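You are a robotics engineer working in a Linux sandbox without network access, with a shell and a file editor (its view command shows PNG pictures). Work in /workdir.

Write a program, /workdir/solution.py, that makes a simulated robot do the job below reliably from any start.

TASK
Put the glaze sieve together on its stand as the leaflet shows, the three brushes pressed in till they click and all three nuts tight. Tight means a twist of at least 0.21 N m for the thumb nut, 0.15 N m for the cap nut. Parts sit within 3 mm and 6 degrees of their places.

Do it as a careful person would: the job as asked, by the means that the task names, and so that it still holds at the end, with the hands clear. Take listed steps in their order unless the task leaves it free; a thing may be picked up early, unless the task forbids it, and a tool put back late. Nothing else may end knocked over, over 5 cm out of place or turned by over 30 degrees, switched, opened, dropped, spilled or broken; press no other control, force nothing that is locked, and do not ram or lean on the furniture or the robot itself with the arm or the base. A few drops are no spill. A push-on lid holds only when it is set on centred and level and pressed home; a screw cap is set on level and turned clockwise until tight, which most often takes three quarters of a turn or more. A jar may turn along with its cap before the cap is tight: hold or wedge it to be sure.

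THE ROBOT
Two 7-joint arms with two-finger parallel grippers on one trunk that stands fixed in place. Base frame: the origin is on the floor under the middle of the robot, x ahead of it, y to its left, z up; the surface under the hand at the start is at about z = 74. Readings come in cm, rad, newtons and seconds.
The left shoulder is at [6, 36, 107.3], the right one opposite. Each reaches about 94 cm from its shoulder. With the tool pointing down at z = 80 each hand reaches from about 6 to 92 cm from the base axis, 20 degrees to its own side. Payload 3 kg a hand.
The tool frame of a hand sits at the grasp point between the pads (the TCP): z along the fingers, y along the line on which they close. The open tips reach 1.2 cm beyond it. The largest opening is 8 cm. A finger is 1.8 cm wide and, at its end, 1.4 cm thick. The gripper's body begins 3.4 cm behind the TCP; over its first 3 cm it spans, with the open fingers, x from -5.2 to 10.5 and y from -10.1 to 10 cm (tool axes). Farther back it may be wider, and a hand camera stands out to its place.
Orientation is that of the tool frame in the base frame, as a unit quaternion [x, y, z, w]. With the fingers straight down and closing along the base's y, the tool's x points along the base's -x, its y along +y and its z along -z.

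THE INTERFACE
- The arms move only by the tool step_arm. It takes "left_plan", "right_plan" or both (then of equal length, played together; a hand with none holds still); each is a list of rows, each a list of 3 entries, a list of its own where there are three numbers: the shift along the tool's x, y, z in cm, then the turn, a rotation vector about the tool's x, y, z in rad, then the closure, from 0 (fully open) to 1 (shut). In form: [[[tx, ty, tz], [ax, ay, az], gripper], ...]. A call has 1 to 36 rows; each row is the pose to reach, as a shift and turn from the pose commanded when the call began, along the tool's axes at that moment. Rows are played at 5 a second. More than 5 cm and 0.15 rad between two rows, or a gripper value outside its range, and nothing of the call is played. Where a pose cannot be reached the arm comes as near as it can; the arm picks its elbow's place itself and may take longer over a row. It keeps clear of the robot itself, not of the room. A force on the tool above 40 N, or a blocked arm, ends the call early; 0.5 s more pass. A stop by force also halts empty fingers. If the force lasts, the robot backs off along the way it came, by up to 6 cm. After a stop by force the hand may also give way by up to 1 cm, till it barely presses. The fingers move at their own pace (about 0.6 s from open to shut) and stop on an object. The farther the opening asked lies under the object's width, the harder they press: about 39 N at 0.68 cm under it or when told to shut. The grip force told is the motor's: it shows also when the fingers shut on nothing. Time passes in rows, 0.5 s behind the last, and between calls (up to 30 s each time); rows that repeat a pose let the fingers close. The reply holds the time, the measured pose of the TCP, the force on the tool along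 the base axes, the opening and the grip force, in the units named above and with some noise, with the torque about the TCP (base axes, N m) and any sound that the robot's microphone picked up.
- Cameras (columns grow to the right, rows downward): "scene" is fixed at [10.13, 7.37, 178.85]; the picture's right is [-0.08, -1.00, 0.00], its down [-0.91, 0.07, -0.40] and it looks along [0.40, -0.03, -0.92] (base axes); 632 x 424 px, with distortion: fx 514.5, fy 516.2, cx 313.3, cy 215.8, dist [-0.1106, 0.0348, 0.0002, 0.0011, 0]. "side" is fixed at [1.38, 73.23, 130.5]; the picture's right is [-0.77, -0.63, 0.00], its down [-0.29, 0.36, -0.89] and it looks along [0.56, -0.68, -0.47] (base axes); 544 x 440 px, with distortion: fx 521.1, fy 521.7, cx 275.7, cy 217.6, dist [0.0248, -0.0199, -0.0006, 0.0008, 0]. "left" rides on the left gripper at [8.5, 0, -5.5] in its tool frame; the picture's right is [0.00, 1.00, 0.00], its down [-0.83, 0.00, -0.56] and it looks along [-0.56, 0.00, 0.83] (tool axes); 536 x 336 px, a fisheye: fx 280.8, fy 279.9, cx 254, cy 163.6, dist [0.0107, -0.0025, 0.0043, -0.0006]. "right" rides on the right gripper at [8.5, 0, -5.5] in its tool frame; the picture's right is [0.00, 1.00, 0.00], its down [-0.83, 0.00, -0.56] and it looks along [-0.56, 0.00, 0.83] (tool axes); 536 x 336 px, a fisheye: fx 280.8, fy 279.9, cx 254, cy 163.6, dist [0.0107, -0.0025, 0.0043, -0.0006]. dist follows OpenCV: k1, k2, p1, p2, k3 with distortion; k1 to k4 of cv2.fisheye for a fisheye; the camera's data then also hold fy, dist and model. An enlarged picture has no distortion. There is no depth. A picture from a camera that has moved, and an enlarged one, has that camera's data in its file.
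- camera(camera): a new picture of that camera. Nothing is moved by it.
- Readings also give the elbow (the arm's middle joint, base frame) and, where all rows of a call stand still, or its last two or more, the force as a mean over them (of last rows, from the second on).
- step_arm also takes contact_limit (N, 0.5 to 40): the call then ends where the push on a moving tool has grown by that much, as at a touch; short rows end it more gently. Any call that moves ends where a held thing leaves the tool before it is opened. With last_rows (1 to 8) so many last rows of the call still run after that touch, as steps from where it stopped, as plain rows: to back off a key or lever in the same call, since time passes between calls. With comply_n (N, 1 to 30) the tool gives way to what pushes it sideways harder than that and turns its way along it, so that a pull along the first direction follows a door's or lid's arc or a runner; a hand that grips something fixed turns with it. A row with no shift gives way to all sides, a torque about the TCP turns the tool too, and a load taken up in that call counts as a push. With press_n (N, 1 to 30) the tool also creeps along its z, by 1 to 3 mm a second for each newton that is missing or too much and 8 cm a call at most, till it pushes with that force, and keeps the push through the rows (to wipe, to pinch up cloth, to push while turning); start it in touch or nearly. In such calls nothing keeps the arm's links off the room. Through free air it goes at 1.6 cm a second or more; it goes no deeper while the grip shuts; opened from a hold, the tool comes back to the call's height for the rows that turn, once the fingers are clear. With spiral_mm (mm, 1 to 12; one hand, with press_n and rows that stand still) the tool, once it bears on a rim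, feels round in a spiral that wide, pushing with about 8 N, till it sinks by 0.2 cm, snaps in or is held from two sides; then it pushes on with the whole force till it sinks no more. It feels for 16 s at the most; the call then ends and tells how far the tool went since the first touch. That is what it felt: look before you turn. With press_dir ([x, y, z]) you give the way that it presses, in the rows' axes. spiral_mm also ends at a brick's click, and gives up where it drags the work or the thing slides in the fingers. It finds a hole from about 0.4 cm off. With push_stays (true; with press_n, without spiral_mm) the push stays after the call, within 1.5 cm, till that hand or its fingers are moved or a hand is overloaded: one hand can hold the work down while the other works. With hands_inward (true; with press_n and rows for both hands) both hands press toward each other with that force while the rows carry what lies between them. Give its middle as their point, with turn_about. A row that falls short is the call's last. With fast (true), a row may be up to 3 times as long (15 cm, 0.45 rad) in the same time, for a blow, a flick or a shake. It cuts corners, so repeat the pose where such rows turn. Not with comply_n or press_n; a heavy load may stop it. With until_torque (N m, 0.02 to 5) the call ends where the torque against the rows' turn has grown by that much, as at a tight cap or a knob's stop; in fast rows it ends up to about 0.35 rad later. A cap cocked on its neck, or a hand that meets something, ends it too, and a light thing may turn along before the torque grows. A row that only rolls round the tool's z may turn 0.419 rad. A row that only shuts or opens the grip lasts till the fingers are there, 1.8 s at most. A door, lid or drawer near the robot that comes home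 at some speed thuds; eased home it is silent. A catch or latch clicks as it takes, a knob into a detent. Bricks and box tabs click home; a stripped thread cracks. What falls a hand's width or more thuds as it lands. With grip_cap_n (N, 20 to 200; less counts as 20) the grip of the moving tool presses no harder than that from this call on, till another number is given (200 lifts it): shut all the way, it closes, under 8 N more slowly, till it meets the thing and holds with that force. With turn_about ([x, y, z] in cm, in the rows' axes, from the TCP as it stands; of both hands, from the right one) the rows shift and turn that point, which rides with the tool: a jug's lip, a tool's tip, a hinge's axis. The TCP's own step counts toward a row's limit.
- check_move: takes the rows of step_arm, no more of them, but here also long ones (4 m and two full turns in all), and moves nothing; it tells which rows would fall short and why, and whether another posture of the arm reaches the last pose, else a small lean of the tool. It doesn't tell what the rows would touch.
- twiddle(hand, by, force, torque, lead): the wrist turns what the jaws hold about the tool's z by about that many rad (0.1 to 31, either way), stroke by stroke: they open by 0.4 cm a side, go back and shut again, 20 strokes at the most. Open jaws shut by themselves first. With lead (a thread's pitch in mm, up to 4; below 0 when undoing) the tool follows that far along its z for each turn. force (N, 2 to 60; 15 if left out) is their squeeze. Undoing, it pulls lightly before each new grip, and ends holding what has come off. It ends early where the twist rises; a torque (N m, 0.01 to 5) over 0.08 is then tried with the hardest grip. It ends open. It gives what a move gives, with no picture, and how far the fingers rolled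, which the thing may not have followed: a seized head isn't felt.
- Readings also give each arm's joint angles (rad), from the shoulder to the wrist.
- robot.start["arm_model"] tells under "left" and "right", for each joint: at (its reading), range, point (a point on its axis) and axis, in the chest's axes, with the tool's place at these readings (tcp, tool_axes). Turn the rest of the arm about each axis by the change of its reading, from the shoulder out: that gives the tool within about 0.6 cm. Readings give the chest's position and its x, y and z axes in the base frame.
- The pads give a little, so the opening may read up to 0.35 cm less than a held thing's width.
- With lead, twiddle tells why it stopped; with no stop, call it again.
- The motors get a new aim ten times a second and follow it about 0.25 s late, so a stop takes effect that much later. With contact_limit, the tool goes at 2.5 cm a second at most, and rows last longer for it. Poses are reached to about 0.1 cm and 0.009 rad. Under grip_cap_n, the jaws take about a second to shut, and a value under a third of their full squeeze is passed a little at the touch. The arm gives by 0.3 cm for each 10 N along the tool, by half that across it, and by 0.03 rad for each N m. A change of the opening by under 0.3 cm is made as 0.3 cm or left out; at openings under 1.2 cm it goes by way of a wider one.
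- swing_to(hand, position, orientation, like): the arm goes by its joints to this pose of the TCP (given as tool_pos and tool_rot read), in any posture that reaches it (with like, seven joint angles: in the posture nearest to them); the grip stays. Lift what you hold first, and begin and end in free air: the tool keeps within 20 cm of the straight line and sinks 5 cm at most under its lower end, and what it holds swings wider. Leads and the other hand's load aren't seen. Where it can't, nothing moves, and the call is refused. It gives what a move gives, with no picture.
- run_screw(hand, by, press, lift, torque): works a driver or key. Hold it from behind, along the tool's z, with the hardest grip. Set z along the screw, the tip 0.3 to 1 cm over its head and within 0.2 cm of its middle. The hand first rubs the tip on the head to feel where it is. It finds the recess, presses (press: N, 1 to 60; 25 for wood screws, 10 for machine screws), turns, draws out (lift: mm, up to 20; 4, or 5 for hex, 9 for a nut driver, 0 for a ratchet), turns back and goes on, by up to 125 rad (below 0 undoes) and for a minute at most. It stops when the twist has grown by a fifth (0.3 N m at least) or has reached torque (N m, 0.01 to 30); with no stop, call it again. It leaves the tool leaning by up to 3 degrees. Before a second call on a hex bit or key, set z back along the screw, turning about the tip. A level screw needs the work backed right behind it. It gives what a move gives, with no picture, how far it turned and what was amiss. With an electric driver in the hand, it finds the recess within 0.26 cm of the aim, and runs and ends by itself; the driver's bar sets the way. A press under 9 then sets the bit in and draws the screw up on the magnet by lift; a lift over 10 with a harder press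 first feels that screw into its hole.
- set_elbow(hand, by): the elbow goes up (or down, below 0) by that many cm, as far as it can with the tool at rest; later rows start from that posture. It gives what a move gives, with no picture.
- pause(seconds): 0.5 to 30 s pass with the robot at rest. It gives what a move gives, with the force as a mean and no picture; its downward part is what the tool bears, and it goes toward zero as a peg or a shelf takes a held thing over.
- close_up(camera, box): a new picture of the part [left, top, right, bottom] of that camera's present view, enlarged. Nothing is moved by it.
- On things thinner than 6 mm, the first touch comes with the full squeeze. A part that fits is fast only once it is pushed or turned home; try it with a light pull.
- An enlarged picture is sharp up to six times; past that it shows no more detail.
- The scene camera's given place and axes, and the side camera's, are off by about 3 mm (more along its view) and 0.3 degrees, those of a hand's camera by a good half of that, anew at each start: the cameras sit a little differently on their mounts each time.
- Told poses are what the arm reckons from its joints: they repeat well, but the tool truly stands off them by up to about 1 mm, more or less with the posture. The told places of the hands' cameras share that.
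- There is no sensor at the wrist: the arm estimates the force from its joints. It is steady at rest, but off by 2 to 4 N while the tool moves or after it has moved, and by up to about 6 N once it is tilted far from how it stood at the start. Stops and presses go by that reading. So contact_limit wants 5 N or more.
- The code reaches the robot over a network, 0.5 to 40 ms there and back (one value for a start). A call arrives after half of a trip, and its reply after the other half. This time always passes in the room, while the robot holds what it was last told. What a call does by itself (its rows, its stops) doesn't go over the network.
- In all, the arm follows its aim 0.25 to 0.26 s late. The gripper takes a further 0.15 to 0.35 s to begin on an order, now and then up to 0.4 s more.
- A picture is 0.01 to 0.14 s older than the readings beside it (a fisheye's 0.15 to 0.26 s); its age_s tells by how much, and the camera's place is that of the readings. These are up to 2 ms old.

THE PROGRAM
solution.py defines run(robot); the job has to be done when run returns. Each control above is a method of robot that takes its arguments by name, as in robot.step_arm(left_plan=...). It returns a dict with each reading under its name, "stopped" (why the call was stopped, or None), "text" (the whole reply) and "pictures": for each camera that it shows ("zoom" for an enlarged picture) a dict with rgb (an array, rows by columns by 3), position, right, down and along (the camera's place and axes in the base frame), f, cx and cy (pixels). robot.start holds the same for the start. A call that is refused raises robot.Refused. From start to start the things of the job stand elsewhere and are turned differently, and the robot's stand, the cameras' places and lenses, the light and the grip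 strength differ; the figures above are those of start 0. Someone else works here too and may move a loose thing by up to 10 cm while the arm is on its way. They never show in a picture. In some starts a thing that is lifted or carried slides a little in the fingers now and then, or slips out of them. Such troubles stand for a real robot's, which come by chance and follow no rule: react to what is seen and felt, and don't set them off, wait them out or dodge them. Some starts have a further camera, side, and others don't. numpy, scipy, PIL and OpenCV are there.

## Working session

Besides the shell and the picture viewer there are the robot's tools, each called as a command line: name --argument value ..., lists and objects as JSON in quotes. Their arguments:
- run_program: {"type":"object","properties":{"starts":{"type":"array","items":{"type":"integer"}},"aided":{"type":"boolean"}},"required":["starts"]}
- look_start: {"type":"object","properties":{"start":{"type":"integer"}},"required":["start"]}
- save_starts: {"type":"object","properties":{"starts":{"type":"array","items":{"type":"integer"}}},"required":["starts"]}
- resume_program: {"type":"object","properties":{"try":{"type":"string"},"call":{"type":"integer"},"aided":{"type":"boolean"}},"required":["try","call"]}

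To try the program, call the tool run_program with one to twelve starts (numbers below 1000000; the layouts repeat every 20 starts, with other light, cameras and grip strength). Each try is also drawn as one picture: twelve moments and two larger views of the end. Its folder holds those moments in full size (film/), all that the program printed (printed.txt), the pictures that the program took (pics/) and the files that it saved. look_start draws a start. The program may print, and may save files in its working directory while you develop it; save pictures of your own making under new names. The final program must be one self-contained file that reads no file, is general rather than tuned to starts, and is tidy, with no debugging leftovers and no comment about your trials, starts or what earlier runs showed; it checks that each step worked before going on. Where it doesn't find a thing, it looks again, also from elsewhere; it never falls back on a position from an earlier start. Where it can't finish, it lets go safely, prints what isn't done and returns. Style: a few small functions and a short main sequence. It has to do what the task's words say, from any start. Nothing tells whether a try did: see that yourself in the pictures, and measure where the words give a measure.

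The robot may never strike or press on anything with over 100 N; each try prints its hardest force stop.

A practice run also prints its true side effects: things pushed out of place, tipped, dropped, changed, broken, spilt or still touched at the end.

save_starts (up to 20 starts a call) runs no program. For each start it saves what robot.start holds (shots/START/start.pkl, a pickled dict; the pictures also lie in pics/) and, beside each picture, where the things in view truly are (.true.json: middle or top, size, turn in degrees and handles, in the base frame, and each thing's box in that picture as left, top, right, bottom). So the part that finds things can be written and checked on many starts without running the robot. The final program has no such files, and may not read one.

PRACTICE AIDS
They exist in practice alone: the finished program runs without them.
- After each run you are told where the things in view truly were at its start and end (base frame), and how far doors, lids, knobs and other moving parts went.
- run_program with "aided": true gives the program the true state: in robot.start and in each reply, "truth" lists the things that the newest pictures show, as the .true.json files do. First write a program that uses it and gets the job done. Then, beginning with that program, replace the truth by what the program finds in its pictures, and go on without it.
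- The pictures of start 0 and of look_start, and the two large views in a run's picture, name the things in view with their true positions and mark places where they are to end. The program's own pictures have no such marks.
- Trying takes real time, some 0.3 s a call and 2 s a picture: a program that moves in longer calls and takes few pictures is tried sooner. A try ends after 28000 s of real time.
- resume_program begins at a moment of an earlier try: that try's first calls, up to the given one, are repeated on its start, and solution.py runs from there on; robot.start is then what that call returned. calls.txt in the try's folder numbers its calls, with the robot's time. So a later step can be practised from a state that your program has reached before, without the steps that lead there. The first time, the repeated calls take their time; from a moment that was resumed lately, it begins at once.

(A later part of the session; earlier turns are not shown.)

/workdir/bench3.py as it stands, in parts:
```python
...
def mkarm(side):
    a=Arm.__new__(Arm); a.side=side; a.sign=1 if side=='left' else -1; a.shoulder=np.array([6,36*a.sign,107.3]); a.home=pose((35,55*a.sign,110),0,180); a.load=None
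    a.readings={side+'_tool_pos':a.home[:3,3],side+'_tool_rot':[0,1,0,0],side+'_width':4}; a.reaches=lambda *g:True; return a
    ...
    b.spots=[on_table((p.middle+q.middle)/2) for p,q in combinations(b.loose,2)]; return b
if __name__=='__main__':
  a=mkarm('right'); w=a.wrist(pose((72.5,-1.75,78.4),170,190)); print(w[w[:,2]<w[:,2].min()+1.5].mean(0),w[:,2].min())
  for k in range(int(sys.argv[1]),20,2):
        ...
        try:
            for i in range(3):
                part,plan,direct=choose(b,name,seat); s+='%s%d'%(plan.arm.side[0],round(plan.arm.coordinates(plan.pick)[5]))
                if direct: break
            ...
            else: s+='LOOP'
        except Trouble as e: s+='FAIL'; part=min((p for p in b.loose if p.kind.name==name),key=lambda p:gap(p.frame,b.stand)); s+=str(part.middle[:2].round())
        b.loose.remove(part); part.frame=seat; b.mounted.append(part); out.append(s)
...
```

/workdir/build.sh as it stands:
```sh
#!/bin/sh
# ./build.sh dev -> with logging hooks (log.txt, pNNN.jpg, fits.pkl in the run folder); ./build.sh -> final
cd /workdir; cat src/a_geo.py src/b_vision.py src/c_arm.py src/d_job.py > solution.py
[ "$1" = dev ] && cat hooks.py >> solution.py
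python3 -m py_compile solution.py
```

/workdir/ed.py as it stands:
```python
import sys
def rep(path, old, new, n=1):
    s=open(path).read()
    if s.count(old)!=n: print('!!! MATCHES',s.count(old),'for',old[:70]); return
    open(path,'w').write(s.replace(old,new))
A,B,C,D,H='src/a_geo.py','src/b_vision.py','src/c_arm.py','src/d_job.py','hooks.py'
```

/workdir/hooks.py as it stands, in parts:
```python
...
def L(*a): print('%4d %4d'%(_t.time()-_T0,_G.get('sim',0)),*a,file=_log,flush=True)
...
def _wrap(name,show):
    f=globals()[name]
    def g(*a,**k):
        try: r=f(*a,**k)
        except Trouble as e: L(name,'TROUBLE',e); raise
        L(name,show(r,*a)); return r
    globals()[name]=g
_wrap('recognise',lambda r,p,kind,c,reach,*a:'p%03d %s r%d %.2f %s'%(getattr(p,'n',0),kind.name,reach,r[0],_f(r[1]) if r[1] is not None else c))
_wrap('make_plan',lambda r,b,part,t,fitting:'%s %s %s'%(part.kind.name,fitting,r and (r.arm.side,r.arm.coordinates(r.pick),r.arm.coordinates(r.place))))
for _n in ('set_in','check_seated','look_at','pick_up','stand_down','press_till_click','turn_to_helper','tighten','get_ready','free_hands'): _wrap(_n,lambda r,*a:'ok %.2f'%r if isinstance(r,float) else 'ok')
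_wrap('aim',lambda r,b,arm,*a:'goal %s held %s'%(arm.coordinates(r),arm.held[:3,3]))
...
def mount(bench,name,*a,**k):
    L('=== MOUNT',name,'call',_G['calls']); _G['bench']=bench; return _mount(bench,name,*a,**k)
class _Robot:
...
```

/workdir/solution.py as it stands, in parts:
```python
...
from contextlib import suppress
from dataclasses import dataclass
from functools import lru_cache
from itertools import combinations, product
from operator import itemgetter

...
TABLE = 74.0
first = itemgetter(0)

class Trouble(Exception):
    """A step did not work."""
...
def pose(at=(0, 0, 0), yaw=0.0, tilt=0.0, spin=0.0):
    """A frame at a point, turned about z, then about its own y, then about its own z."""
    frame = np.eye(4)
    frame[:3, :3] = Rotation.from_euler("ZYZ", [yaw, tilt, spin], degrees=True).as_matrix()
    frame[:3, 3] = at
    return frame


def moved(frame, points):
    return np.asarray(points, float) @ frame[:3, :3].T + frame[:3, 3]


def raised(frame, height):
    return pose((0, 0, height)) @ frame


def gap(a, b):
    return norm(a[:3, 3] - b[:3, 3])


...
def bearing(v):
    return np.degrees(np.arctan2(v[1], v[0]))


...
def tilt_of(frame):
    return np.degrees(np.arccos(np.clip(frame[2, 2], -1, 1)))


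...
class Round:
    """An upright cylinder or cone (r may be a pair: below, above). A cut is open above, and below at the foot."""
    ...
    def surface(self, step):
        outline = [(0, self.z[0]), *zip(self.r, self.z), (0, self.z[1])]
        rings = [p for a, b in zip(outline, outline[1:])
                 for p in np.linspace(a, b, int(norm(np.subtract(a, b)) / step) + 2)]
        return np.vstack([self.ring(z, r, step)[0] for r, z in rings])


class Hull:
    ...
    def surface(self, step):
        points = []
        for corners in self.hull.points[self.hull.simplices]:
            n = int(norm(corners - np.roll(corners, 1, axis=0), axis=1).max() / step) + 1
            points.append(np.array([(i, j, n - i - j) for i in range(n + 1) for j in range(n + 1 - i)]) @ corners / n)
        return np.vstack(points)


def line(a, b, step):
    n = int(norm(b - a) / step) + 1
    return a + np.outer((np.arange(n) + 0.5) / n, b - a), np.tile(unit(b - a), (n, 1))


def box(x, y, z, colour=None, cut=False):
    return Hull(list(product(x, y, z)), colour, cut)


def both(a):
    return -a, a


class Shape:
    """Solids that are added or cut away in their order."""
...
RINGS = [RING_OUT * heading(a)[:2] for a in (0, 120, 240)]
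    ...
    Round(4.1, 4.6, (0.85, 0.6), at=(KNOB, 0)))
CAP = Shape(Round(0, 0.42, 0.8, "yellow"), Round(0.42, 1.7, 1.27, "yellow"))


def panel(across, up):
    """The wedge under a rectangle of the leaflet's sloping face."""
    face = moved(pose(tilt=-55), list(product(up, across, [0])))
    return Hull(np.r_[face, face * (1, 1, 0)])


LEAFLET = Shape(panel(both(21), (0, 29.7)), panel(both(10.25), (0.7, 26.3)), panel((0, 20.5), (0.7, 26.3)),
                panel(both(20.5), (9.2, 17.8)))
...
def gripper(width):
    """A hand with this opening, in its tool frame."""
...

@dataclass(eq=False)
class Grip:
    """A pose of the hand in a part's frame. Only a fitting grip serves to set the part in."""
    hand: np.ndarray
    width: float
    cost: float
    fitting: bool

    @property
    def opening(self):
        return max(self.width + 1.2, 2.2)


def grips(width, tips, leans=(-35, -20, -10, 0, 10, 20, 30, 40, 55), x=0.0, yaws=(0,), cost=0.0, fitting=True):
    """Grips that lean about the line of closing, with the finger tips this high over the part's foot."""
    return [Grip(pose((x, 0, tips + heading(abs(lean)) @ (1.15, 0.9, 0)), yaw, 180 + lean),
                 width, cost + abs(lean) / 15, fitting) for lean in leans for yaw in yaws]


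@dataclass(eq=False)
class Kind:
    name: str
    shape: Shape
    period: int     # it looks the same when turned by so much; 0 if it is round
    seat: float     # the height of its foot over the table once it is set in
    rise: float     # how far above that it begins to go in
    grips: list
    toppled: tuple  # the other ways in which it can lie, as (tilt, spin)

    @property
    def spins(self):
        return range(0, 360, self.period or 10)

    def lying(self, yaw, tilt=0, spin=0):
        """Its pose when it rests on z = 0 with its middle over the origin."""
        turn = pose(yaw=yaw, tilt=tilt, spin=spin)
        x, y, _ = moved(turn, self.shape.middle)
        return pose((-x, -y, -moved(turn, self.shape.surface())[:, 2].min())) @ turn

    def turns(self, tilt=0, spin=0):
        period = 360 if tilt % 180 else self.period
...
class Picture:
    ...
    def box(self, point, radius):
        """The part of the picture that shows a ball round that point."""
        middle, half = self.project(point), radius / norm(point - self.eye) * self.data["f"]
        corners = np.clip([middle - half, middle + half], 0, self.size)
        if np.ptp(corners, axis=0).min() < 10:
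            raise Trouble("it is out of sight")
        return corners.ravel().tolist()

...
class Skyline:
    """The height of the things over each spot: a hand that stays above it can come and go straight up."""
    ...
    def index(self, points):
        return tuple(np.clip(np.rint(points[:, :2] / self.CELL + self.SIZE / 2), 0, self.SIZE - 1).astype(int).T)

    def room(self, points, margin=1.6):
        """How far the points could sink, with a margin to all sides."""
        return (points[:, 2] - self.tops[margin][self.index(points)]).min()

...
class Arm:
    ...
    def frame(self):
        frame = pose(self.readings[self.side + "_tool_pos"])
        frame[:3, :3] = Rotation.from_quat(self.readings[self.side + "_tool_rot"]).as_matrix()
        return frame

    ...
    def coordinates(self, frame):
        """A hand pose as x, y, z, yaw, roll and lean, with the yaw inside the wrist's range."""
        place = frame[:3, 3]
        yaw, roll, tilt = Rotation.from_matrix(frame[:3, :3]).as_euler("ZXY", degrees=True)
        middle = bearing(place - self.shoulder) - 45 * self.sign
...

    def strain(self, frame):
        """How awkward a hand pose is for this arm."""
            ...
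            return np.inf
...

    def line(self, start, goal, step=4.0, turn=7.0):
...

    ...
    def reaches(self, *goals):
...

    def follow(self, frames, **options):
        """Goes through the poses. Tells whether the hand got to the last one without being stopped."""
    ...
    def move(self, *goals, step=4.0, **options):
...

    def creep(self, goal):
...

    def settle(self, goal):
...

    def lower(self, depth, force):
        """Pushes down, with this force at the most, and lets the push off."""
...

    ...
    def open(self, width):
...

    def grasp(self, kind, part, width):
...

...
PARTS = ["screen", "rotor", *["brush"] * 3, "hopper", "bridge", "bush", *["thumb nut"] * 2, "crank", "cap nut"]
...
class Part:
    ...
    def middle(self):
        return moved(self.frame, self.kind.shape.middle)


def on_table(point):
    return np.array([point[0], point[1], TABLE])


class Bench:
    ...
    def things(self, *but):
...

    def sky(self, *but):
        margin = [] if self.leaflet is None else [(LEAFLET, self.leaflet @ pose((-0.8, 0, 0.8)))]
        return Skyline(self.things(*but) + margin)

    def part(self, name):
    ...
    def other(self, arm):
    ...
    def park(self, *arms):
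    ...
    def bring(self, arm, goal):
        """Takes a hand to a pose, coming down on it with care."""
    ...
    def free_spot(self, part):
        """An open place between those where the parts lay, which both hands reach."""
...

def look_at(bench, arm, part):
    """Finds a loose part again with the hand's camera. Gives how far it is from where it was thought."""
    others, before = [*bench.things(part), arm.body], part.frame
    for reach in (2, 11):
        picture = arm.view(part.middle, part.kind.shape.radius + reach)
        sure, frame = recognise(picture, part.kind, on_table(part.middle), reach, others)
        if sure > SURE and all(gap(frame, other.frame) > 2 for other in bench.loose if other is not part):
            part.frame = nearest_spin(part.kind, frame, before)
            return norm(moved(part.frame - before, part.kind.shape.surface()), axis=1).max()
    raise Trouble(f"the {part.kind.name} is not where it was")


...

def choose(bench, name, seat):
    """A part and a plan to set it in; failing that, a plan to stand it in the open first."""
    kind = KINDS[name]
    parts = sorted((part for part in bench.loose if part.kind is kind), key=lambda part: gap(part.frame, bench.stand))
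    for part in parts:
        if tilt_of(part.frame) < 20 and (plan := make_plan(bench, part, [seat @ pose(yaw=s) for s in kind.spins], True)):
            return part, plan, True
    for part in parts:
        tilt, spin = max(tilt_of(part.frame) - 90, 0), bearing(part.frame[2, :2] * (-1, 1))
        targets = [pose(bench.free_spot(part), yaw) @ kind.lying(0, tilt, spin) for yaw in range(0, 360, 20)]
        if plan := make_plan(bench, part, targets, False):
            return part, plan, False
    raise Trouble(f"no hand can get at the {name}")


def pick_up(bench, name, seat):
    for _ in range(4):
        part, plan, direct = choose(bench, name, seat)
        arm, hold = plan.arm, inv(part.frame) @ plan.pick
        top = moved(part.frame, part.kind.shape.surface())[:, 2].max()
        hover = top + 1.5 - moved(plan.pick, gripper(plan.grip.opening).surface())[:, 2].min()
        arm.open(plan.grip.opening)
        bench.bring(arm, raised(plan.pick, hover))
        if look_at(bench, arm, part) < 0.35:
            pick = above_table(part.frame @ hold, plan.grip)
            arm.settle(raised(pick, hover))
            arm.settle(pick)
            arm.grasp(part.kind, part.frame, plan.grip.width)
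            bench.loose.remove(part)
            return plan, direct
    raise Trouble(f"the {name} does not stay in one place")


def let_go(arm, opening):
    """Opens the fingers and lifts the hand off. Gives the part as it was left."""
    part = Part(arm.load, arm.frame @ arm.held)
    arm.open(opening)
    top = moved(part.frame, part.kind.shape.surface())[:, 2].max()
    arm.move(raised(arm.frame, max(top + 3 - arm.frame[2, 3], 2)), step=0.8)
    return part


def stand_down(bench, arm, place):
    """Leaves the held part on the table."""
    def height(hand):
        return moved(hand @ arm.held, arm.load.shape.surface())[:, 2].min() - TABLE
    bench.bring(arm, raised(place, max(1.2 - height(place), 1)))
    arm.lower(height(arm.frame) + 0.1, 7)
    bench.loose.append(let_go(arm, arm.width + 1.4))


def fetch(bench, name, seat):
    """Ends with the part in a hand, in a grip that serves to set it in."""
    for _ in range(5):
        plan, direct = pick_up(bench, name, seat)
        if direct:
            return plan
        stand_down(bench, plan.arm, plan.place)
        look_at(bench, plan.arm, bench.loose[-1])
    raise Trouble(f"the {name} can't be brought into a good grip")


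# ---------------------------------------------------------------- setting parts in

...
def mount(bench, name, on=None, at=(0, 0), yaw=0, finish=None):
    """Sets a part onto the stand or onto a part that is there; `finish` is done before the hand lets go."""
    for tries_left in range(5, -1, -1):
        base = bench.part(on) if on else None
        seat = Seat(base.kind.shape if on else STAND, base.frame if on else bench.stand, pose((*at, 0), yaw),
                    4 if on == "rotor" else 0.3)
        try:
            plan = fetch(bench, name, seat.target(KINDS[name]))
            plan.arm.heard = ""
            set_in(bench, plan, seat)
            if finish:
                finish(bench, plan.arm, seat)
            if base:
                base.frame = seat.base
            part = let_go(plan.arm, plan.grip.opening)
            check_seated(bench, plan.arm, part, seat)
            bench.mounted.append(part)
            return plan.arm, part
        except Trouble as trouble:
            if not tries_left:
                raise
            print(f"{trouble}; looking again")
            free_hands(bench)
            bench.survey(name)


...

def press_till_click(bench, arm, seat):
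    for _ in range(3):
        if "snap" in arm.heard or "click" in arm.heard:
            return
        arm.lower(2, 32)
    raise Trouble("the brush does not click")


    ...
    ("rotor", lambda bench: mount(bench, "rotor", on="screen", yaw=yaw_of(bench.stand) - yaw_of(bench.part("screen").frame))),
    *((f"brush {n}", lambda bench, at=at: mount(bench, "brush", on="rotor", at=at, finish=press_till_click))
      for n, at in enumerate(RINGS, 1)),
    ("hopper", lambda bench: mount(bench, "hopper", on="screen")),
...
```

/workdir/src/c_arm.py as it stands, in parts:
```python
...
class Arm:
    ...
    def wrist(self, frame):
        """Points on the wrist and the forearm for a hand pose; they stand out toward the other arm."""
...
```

View /workdir/v/a.png

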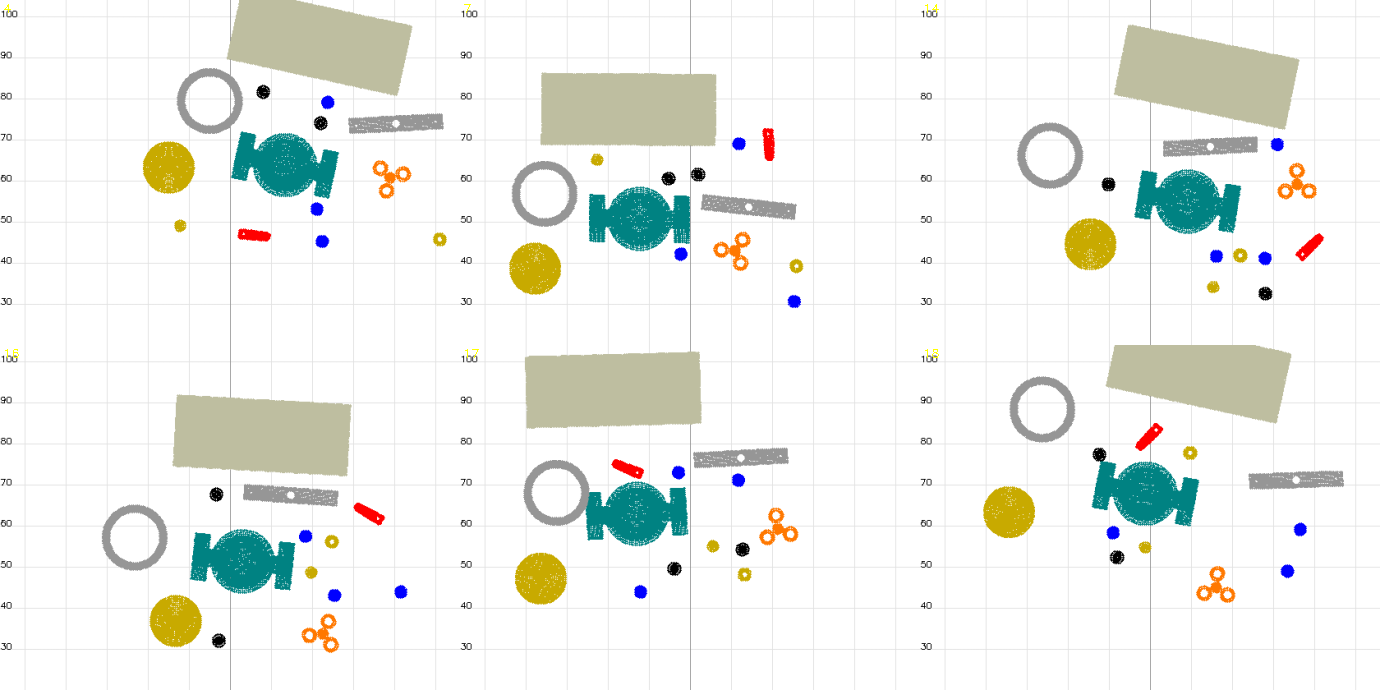

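```bash
cd /workdir && python3 - <<'EOF'
from ed import *
s=open(D).read()
i=s.index('@dataclass(eq=False)\nclass Plan:'); j=s.index('def look_at(')
s=s[:i]+'''@dataclass(eq=False)
class Plan:
    cost: float
    part: Part
    arm: Arm
    grip: Grip
    pick: np.ndarray
    place: np.ndarray = None


def hand_options(bench, sky, frames, grip):
    """For a part in each of these poses: the arms that can hold it so, with the cost and the hand's pose."""
    for hand in (frame @ grip.hand for frame in frames):
        if abs(hand[2, 1]) < 0.15 and hand[2, 2] < -0.5:
            hand = above_table(hand, grip)
            tightness = sky.tightness(moved(hand, gripper(grip.opening).surface()))
            for arm in bench.arms:
                if (cost := tightness + arm.strain(hand)) < np.inf and sky.room(arm.wrist(hand)) > 0.2:
                    yield cost, arm, hand


def above_table(hand, grip):
    lowest = moved(hand, gripper(grip.opening).surface())[:, 2].min()
    return raised(hand, max(0, TABLE + 0.18 - lowest))


def ways_to_take(bench, sky, part, fitting=False):
    """The ways to take hold of a part, the easiest first."""
    def on_part(hand):
        pad = moved(inv(part.frame) @ hand, (0, 0, 0.6))
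        return (pad > part.kind.shape.low).all() and (pad < part.kind.shape.high).all()

    return sorted((Plan(cost + grip.cost + gap(arm.frame, hand) / 100, part, arm, grip, hand)
                   for grip in part.kind.grips if grip.fitting or not fitting
                   for cost, arm, hand in hand_options(bench, sky, part.kind.alike(part.frame), grip)
                   if on_part(hand)), key=by_cost)


def ways_to_carry(bench, sky, part, targets, fitting=False):
    """The ways to take a part to one of the target poses, the easiest first."""
    places = lru_cache(None)(lambda grip: sorted(hand_options(bench, sky, targets, grip), key=first))
    plans = (replace(plan, cost=plan.cost + cost, place=hand) for plan in ways_to_take(bench, sky, part, fitting)
             for cost, _, hand in [option for option in places(plan.grip) if option[1] is plan.arm][:2])
    return sorted(islice(plans, 150), key=by_cost)


def in_reach(bench, plans):
    for plan in plans[:40]:
        bench.park(bench.other(plan.arm))
        if plan.arm.reaches(raised(plan.pick, 15), plan.pick, raised(plan.pick, 15), raised(plan.place, 10), plan.place):
            return plan


def plan_to_seat(bench, part, seat):
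    return in_reach(bench, ways_to_carry(bench, bench.sky(part), part, part.kind.alike(seat), True))


def plan_to_open_spot(bench, part, seat=None):
    """A plan to stand a part in the open: a quarter turn more upright, or turned so that it can go to its seat."""
    kind, sky, spot = part.kind, bench.sky(part), bench.free_spot(part)
    tilt, spin = 90 * (tilt_of(part.frame) > 135), bearing(part.frame[2, :2] * (-1, 1))
    targets = [pose(spot, yaw) @ kind.lying(0, tilt, spin) for yaw in range(0, 360, 20)]
    if seat is not None and kind.period:
        targets = [target for target in targets if ways_to_carry(bench, sky, Part(kind, target), kind.alike(seat), True)]
    return in_reach(bench, ways_to_carry(bench, sky, part, targets))


'''+s[j:]
i=s.index('def choose('); j=s.index('def let_go(')
s=s[:i]+'''def pick_up(bench, plan):
    """Takes hold of the part, unless it turns out to lie elsewhere."""
    arm, part, hold = plan.arm, plan.part, inv(plan.part.frame) @ plan.pick
    hover = part.top + 1.5 - moved(plan.pick, gripper(plan.grip.opening).surface())[:, 2].min()
    arm.open(plan.grip.opening)
    bench.bring(arm, raised(plan.pick, hover))
    if look_at(bench, arm, part) > 0.6:
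        return False
    pick = above_table(part.frame @ hold, plan.grip)
    arm.creep(raised(pick, hover - 1))
    arm.settle(pick)
    arm.grasp(part.kind, part.frame, plan.grip.width)
    bench.loose.remove(part)
    return True


'''+s[j:]
i=s.index('def fetch('); j=s.index('# ---------------------------------------------------------------- setting parts in')
s=s[:i]+'''def slide_out(bench, part, seat):
    """Draws a flat part along its length, under the shut finger tips, to where a hand can take it."""
    kind, sky, touches = part.kind, bench.sky(part), []
    face = kind.shape.surface()[kind.shape.surface()[:, 2] < 0.1] + (0, 0, 0.2)
    for shift in sorted(range(-24, 25, 3), key=abs)[1:]:
        way = [part.frame @ pose((x, 0, 0)) for x in np.linspace(0, shift, abs(shift) // 2 + 1)]
        onward = ways_to_carry(bench, sky, Part(kind, way[-1]), kind.alike(seat), True)
        if not onward or gap(way[-1], bench.stand) > 42 or any(sky.room(moved(f, face), 0.8) < 0 for f in way):
            continue
        for grip in grips(0, kind.shape.high[2], (-20, 0, 20), 4 * np.sign(shift), range(0, 360, 15)):
            options = [{arm: cost for cost, arm, _ in hand_options(bench, sky, [f], grip)} for f in way]
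            touches += [Plan(max(costs[arm] for costs in options) + grip.cost + onward[0].cost + abs(shift) / 6,
                             part, arm, grip, way[0] @ grip.hand, way[-1] @ grip.hand)
                        for arm in bench.arms if all(arm in costs for costs in options)]
    if not (plan := in_reach(bench, sorted(touches, key=by_cost))):
        raise Trouble(f"no hand can get at the {kind.name}")
    arm = plan.arm
    arm.open(3)
    bench.bring(arm, raised(plan.pick, 2))
    if look_at(bench, arm, part) < 1:
        arm.open(0)
        arm.lower(2.2, 6)
        arm.follow(arm.line(arm.frame, raised(plan.place, (arm.frame - plan.place)[2, 3]), 0.7),
                   press_n=7, press_dir=(-arm.frame[2, :3]).tolist())
        part.frame = pose((arm.frame - plan.pick)[:3, 3] * (1, 1, 0)) @ part.frame
        arm.move(raised(arm.frame, 4), step=1)
        arm.open(4)
        look_at(bench, arm, part)


def fetch(bench, name, seat):
    """Ends with such a part in a hand, in a grip that serves to set it in."""
    for _ in range(10):
        parts = sorted((part for part in bench.loose if part.kind.name == name), key=lambda part: gap(part.frame, seat))
        if plan := next(filter(None, (plan_to_seat(bench, part, seat) for part in parts)), None):
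            if pick_up(bench, plan):
                return plan
        elif plan := next(filter(None, (plan_to_open_spot(bench, part, seat) for part in parts)), None):
            if pick_up(bench, plan):
                stand_down(bench, plan.arm, plan.place)
        elif name == "bridge":
            slide_out(bench, parts[0], seat)
        else:
            break
    raise Trouble(f"no hand can get at the {name}")


def bring_forward(bench):
    """Stands in the open those small parts that no hand could get at once the sieve has grown."""
    for part in [part for part in bench.loose if part.kind.shape.radius < 5] * 2:
        earlier = PARTS[:PARTS.index(part.kind.name)]
        gone = [other for other in bench.loose if other.kind.name in earlier]
        sky = bench.sky(part, *gone, more=[(OUTLINES[name], bench.stand) for name in OUTLINES if name in earlier])
        if gone and part in bench.loose and not any(plan.cost < 5.5 for plan in ways_to_take(bench, sky, part)):
            if (plan := plan_to_open_spot(bench, part)) and pick_up(bench, plan):
                stand_down(bench, plan.arm, plan.place)


'''+s[j:]
open(D,'w').write(s)
rep(D,'''        return moved(self.frame, self.kind.shape.middle)
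''','''        return moved(self.frame, self.kind.shape.middle)

    @property
    def top(self):
        return moved(self.frame, self.kind.shape.surface())[:, 2].max()
''')
rep(D,'''    top = moved(part.frame, part.kind.shape.surface())[:, 2].max()
    arm.move(raised(arm.frame, max(top + 3''','''    arm.move(raised(arm.frame, max(part.top + 3''')
rep(D,'''    bench.loose.append(let_go(arm, arm.width + 1.4))
''','''    bench.loose.append(let_go(arm, arm.width + 1.4))
    look_at(bench, arm, bench.loose[-1])
''')
rep(D,'''    def sky(self, *but):
        margin = [] if self.leaflet is None else [(LEAFLET, self.leaflet @ pose((-0.8, 0, 0.8)))]
        return Skyline(self.things(*but) + margin)
''','''    def sky(self, *but, more=()):
        margin = [] if self.leaflet is None else [(LEAFLET, self.leaflet @ pose((-0.6, 0, 0.3)))]
        return Skyline([*self.things(*but), *margin, *more])
''')
rep(D,'''            plan = fetch(bench, name''','''            bring_forward(bench)
            plan = fetch(bench, name''')
rep(D,'''def press_till_click(bench, arm, seat):
    for _ in range(3):
        if "snap" in arm.heard or "click" in arm.heard:
            return
        arm.lower(2, 32)
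    raise Trouble("the brush does not click")
''','''def fit_brush(bench, ring):
    """Sets a brush into a ring of the rotor and presses on it with the shut fingers till it clicks."""
    arm, brush = mount(bench, "brush", on="rotor", at=ring)
    arm.open(0)
    above = raised(arm.frame, brush.top + 0.5 - moved(arm.frame, gripper(0).surface())[:, 2].min())
    for force in (24, 32, 36, 36, None):
        arm.move(above, step=0.5)
        if "snap" in arm.heard or "click" in arm.heard:
            return
        if force:
            arm.lower(2.5, force)
    raise Trouble("the brush does not click")
''')
rep(D,'''lambda bench, at=at: mount(bench, "brush", on="rotor", at=at, finish=press_till_click))
      for n, at in enumerate(RINGS, 1)),''','''lambda bench, ring=ring: fit_brush(bench, ring)) for n, ring in enumerate(RINGS, 1)),''')
rep(A,'''    @property
    def spins(self):
        return range(0, 360, self.period or 10)
''','''    def alike(self, frame):
        return [frame @ pose(yaw=spin) for spin in range(0, 360, self.period or 10)]
''')
rep(A,"import dataclass","import dataclass, replace")
rep(A,"import itemgetter","import attrgetter, itemgetter")
rep(A,"first = itemgetter(0)",'first, by_cost = itemgetter(0), attrgetter("cost")')
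rep(A,'''def panel(''','''# What rises over the stand once a part is on.
OUTLINES = {"rotor": Shape(Round(8, 18, 0.8)), "hopper": Shape(Round(7, 13, 7.8)),
            "bridge": Shape(box(both(1.7), both(11.2), (13, 15.8))), "crank": Shape(Round(15.7, 20.3, 6.2))}


def panel(''')
rep(A,'''"yellow"))


# What rises''','''"yellow"))

# What rises''')
rep(H,"""_wrap('make_plan',lambda r,b,part,t,fitting:'%s %s %s'%(part.kind.name,fitting,r and (r.arm.side,r.arm.coordinates(r.pick),r.arm.coordinates(r.place))))""","""_wrap('in_reach',lambda r,b,pl:'%s %d %s'%(_tb.extract_stack()[-3].name,len(pl),r and '%s %.1f %s %s %s'%(r.part.kind.name,r.cost,r.arm.side,r.arm.coordinates(r.pick).round(),r.arm.coordinates(r.place).round())))""")
rep(H,"'press_till_click',","'fit_brush','slide_out',")
rep(H,"L('=== MOUNT',name,","L('=== MOUNT',name,")
s=open('bench3.py').read()
i=s.index("        try:\n            for i in range(3)"); j=s.index("        except Trouble as e")
s=s[:i]+'''        try:
            LOG.clear(); bring_forward(b); s=''.join(LOG).upper()+s; LOG.clear(); part=fetch(b,name,seat).part; b.loose.append(part); s+=''.join(LOG)
'''+s[j:]
s=s.replace("if __name__=='__main__':\n  a=mkarm('right'); w=a.wrist(pose((72.5,-1.75,78.4),170,190)); print(w[w[:,2]<w[:,2].min()+1.5].mean(0),w[:,2].min())","""LOG=[]
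def pick_up(b,plan):
    LOG.append('%s%d'%(plan.arm.side[0],round(plan.arm.coordinates(plan.pick)[5]))+('(%d)'%plan.cost)*int(plan.cost>7)); b.loose.remove(plan.part); b.plan=plan; return True
def stand_down(b,arm,place):
    p=b.plan.part; p.frame=place@inv(b.plan.pick)@p.frame; b.loose.append(p); LOG.append('>'+p.kind.name[:2]+'>')
_so=slide_out
class Done(Exception): pass
def slide_out(b,part,seat):
    global in_reach
    o=in_reach
    def f(b,pl):
        if pl: p=pl[0]; part.frame=p.place@inv(p.grip.hand); LOG.append('slide%d,%s(%d)>'%(gap(p.pick,p.place),p.arm.side[0],p.cost)); raise Done
    in_reach=f
    try: _so(b,part,seat)
    except Done: pass
    finally: in_reach=o
if __name__=='__main__':""")
open('bench3.py','w').write(s)
EOF
sed -i 's/&& cat hooks.py >> solution.py/\&\& cat hooks.py $2 >> solution.py/' build.sh; ./build.sh dev; export OMP_NUM_THREADS=1; time (python3 bench3.py 0 & python3 bench3.py 1; wait) 2>&1 | sort -n
```

```text
0 sc:l10 ro:r0 br:l10 br:r10 br:r10 ho:l55 br:r-24 bu:r0 th:l0 th:r-20 cr:r0>cr>l0 ca:r0
1 sc:l0 ro:r0 br:l10 br:r10 br:r10 ho:l55 br:r-24 bu:l0 th:l0 th:r0 cr:l0>cr>r0 ca:l-20
2 R0>TH>sc:l0 ro:r0 br:r10 br:r-35 br:r20 ho:l55 br:r-24 bu:r-20 th:l0 th:r0 cr:r0 ca:l-20
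3 sc:l0 ro:r10 br:r20 br:r10 br:r10 ho:l55 br:r35 bu:r0 th:l-10 th:r-10 cr:r0>cr>l0 ca:r0
4 R0(8)>TH>sc:l-20 ro:r0 br:r10 br:r10 br:r10 ho:l55 br:slide2,r(7)>r-24 bu:r0 th:r0 th:r-20 cr:r0>cr>r10 ca:r0
5 L0>CR>sc:l0 ro:l0 br:l10(9) br:l10 br:l10 ho:l55 br:r-24(7) bu:r-20 th:l0 th:l-20 cr:l0 ca:r-35
6 L0>CA>sc:l0 ro:r-10 br:l10(8) br:l10 br:r10(7) ho:l55 br:r-24 bu:r-10 th:l0 th:r0 cr:r0>cr>l0 ca:l0
7 L10>TH>L0>CA>sc:l0 ro:r0 br:l10 br:r10 br:l10 ho:l55 br:r-24 bu:r0 th:l0 th:r0 cr:r0 ca:r-20
8 sc:l0 ro:l0 br:l10 br:r10 br:l10 ho:l55 br:r-24 bu:r-10 th:l0 th:r-20 cr:l0>cr>r10 ca:l-35
9 sc:l0 ro:l0 br:r10(7) br:r10 br:r10 ho:l55 br:r-24 bu:r0 th:l10 th:r0 cr:r10(10) ca:l0
10 sc:l0 ro:r0 br:r10 br:r10 br:r10 ho:l55 L-10>CA>br:r35 bu:r0 th:l-10 th:l-20 cr:r0>cr>r0 ca:r0
11 sc:l0 ro:r-10 br:l10(7) br:l10(7) br:r10 ho:l55 br:r-24 bu:r-20 th:l-20 th:l-10 cr:l0 ca:r-10
12 L-35(8)>TH>sc:l0 ro:r0 br:r10 br:r20 br:r10 ho:l55 br:r-24 bu:r0 th:l0 th:r0 cr:r0 ca:r0
13 R-10>CR>sc:l0 ro:r0 br:r10 br:r10 br:r10 ho:l55 br:r-24 bu:r0 th:l-35 th:l-10 cr:r10(7) ca:l0
14 sc:r0 ro:r0 br:r10 br:r10 br:r10 ho:l55 br:slide18,l(15)>l-24 bu:r0 th:l0 th:r20 cr:r0 ca:r0
15 sc:l0 ro:r0 br:l10 br:r20 br:r10 ho:l55 br:r-24 bu:l0 th:l-10 th:r-35 cr:l-10 ca:l-20
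16 sc:l0 ro:l0 br:r10 br:r10 br:r10 ho:l55 br:FAIL[ 67. -15.] bu:r0 th:l10 th:r0 cr:r0 ca:r-10
17 sc:l0 ro:r-10 br:l10 br:l10 br:r10 ho:l55 br:r-24(7) bu:l0 th:l-10 th:r0 cr:l-10>cr>l10 ca:l0
18 L-10>CR>L0>TH>sc:l-10 ro:r-10 br:l10 br:r10 br:r10 ho:l55 br:r-24 bu:r-10 th:l-10 th:r0 cr:r-10 ca:l-35
19 sc:l0 ro:r0 br:r10 br:r-35 br:r10(7) ho:l55 br:r-24 bu:r0 th:l0 th:r0 cr:r-20>cr>r0 ca:l-10
real	4m16.742s
user	8m20.664s
sys	0m4.720s
```

```bash
cd /workdir && ls && wc -l src/*.py && cat build.sh
```

```text
__pycache__
bench1.py
bench2.py
bench3.py
build.sh
collect.py
data
dev.py
ed.py
head.py
hooks.py
lg
lib.py
meas.py
mech.py
mont.py
pics
runs
shots
show.py
solution.py
src
stands.py
start0
t1.py
t10.py
t11.py
t2.py
t3.py
t4.py
t5.py
t6.py
t7.py
t8.py
t9.py
top.py
truth.py
v
vf.py
x1.py
x10.py
x11.py
x12.py
x2.py
x3.py
x4.py
x5.py
x6.py
x7.py
x7lib.py
x8.py
x9.py
  335 src/a_geo.py
  201 src/b_vision.py
  185 src/c_arm.py
  572 src/d_job.py
 1293 total
#!/bin/sh
# ./build.sh dev -> with logging hooks (log.txt, pNNN.jpg, fits.pkl in the run folder); ./build.sh -> final
cd /workdir; cat src/a_geo.py src/b_vision.py src/c_arm.py src/d_job.py > solution.py
[ "$1" = dev ] && cat hooks.py $2 >> solution.py
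python3 -m py_compile solution.py
```

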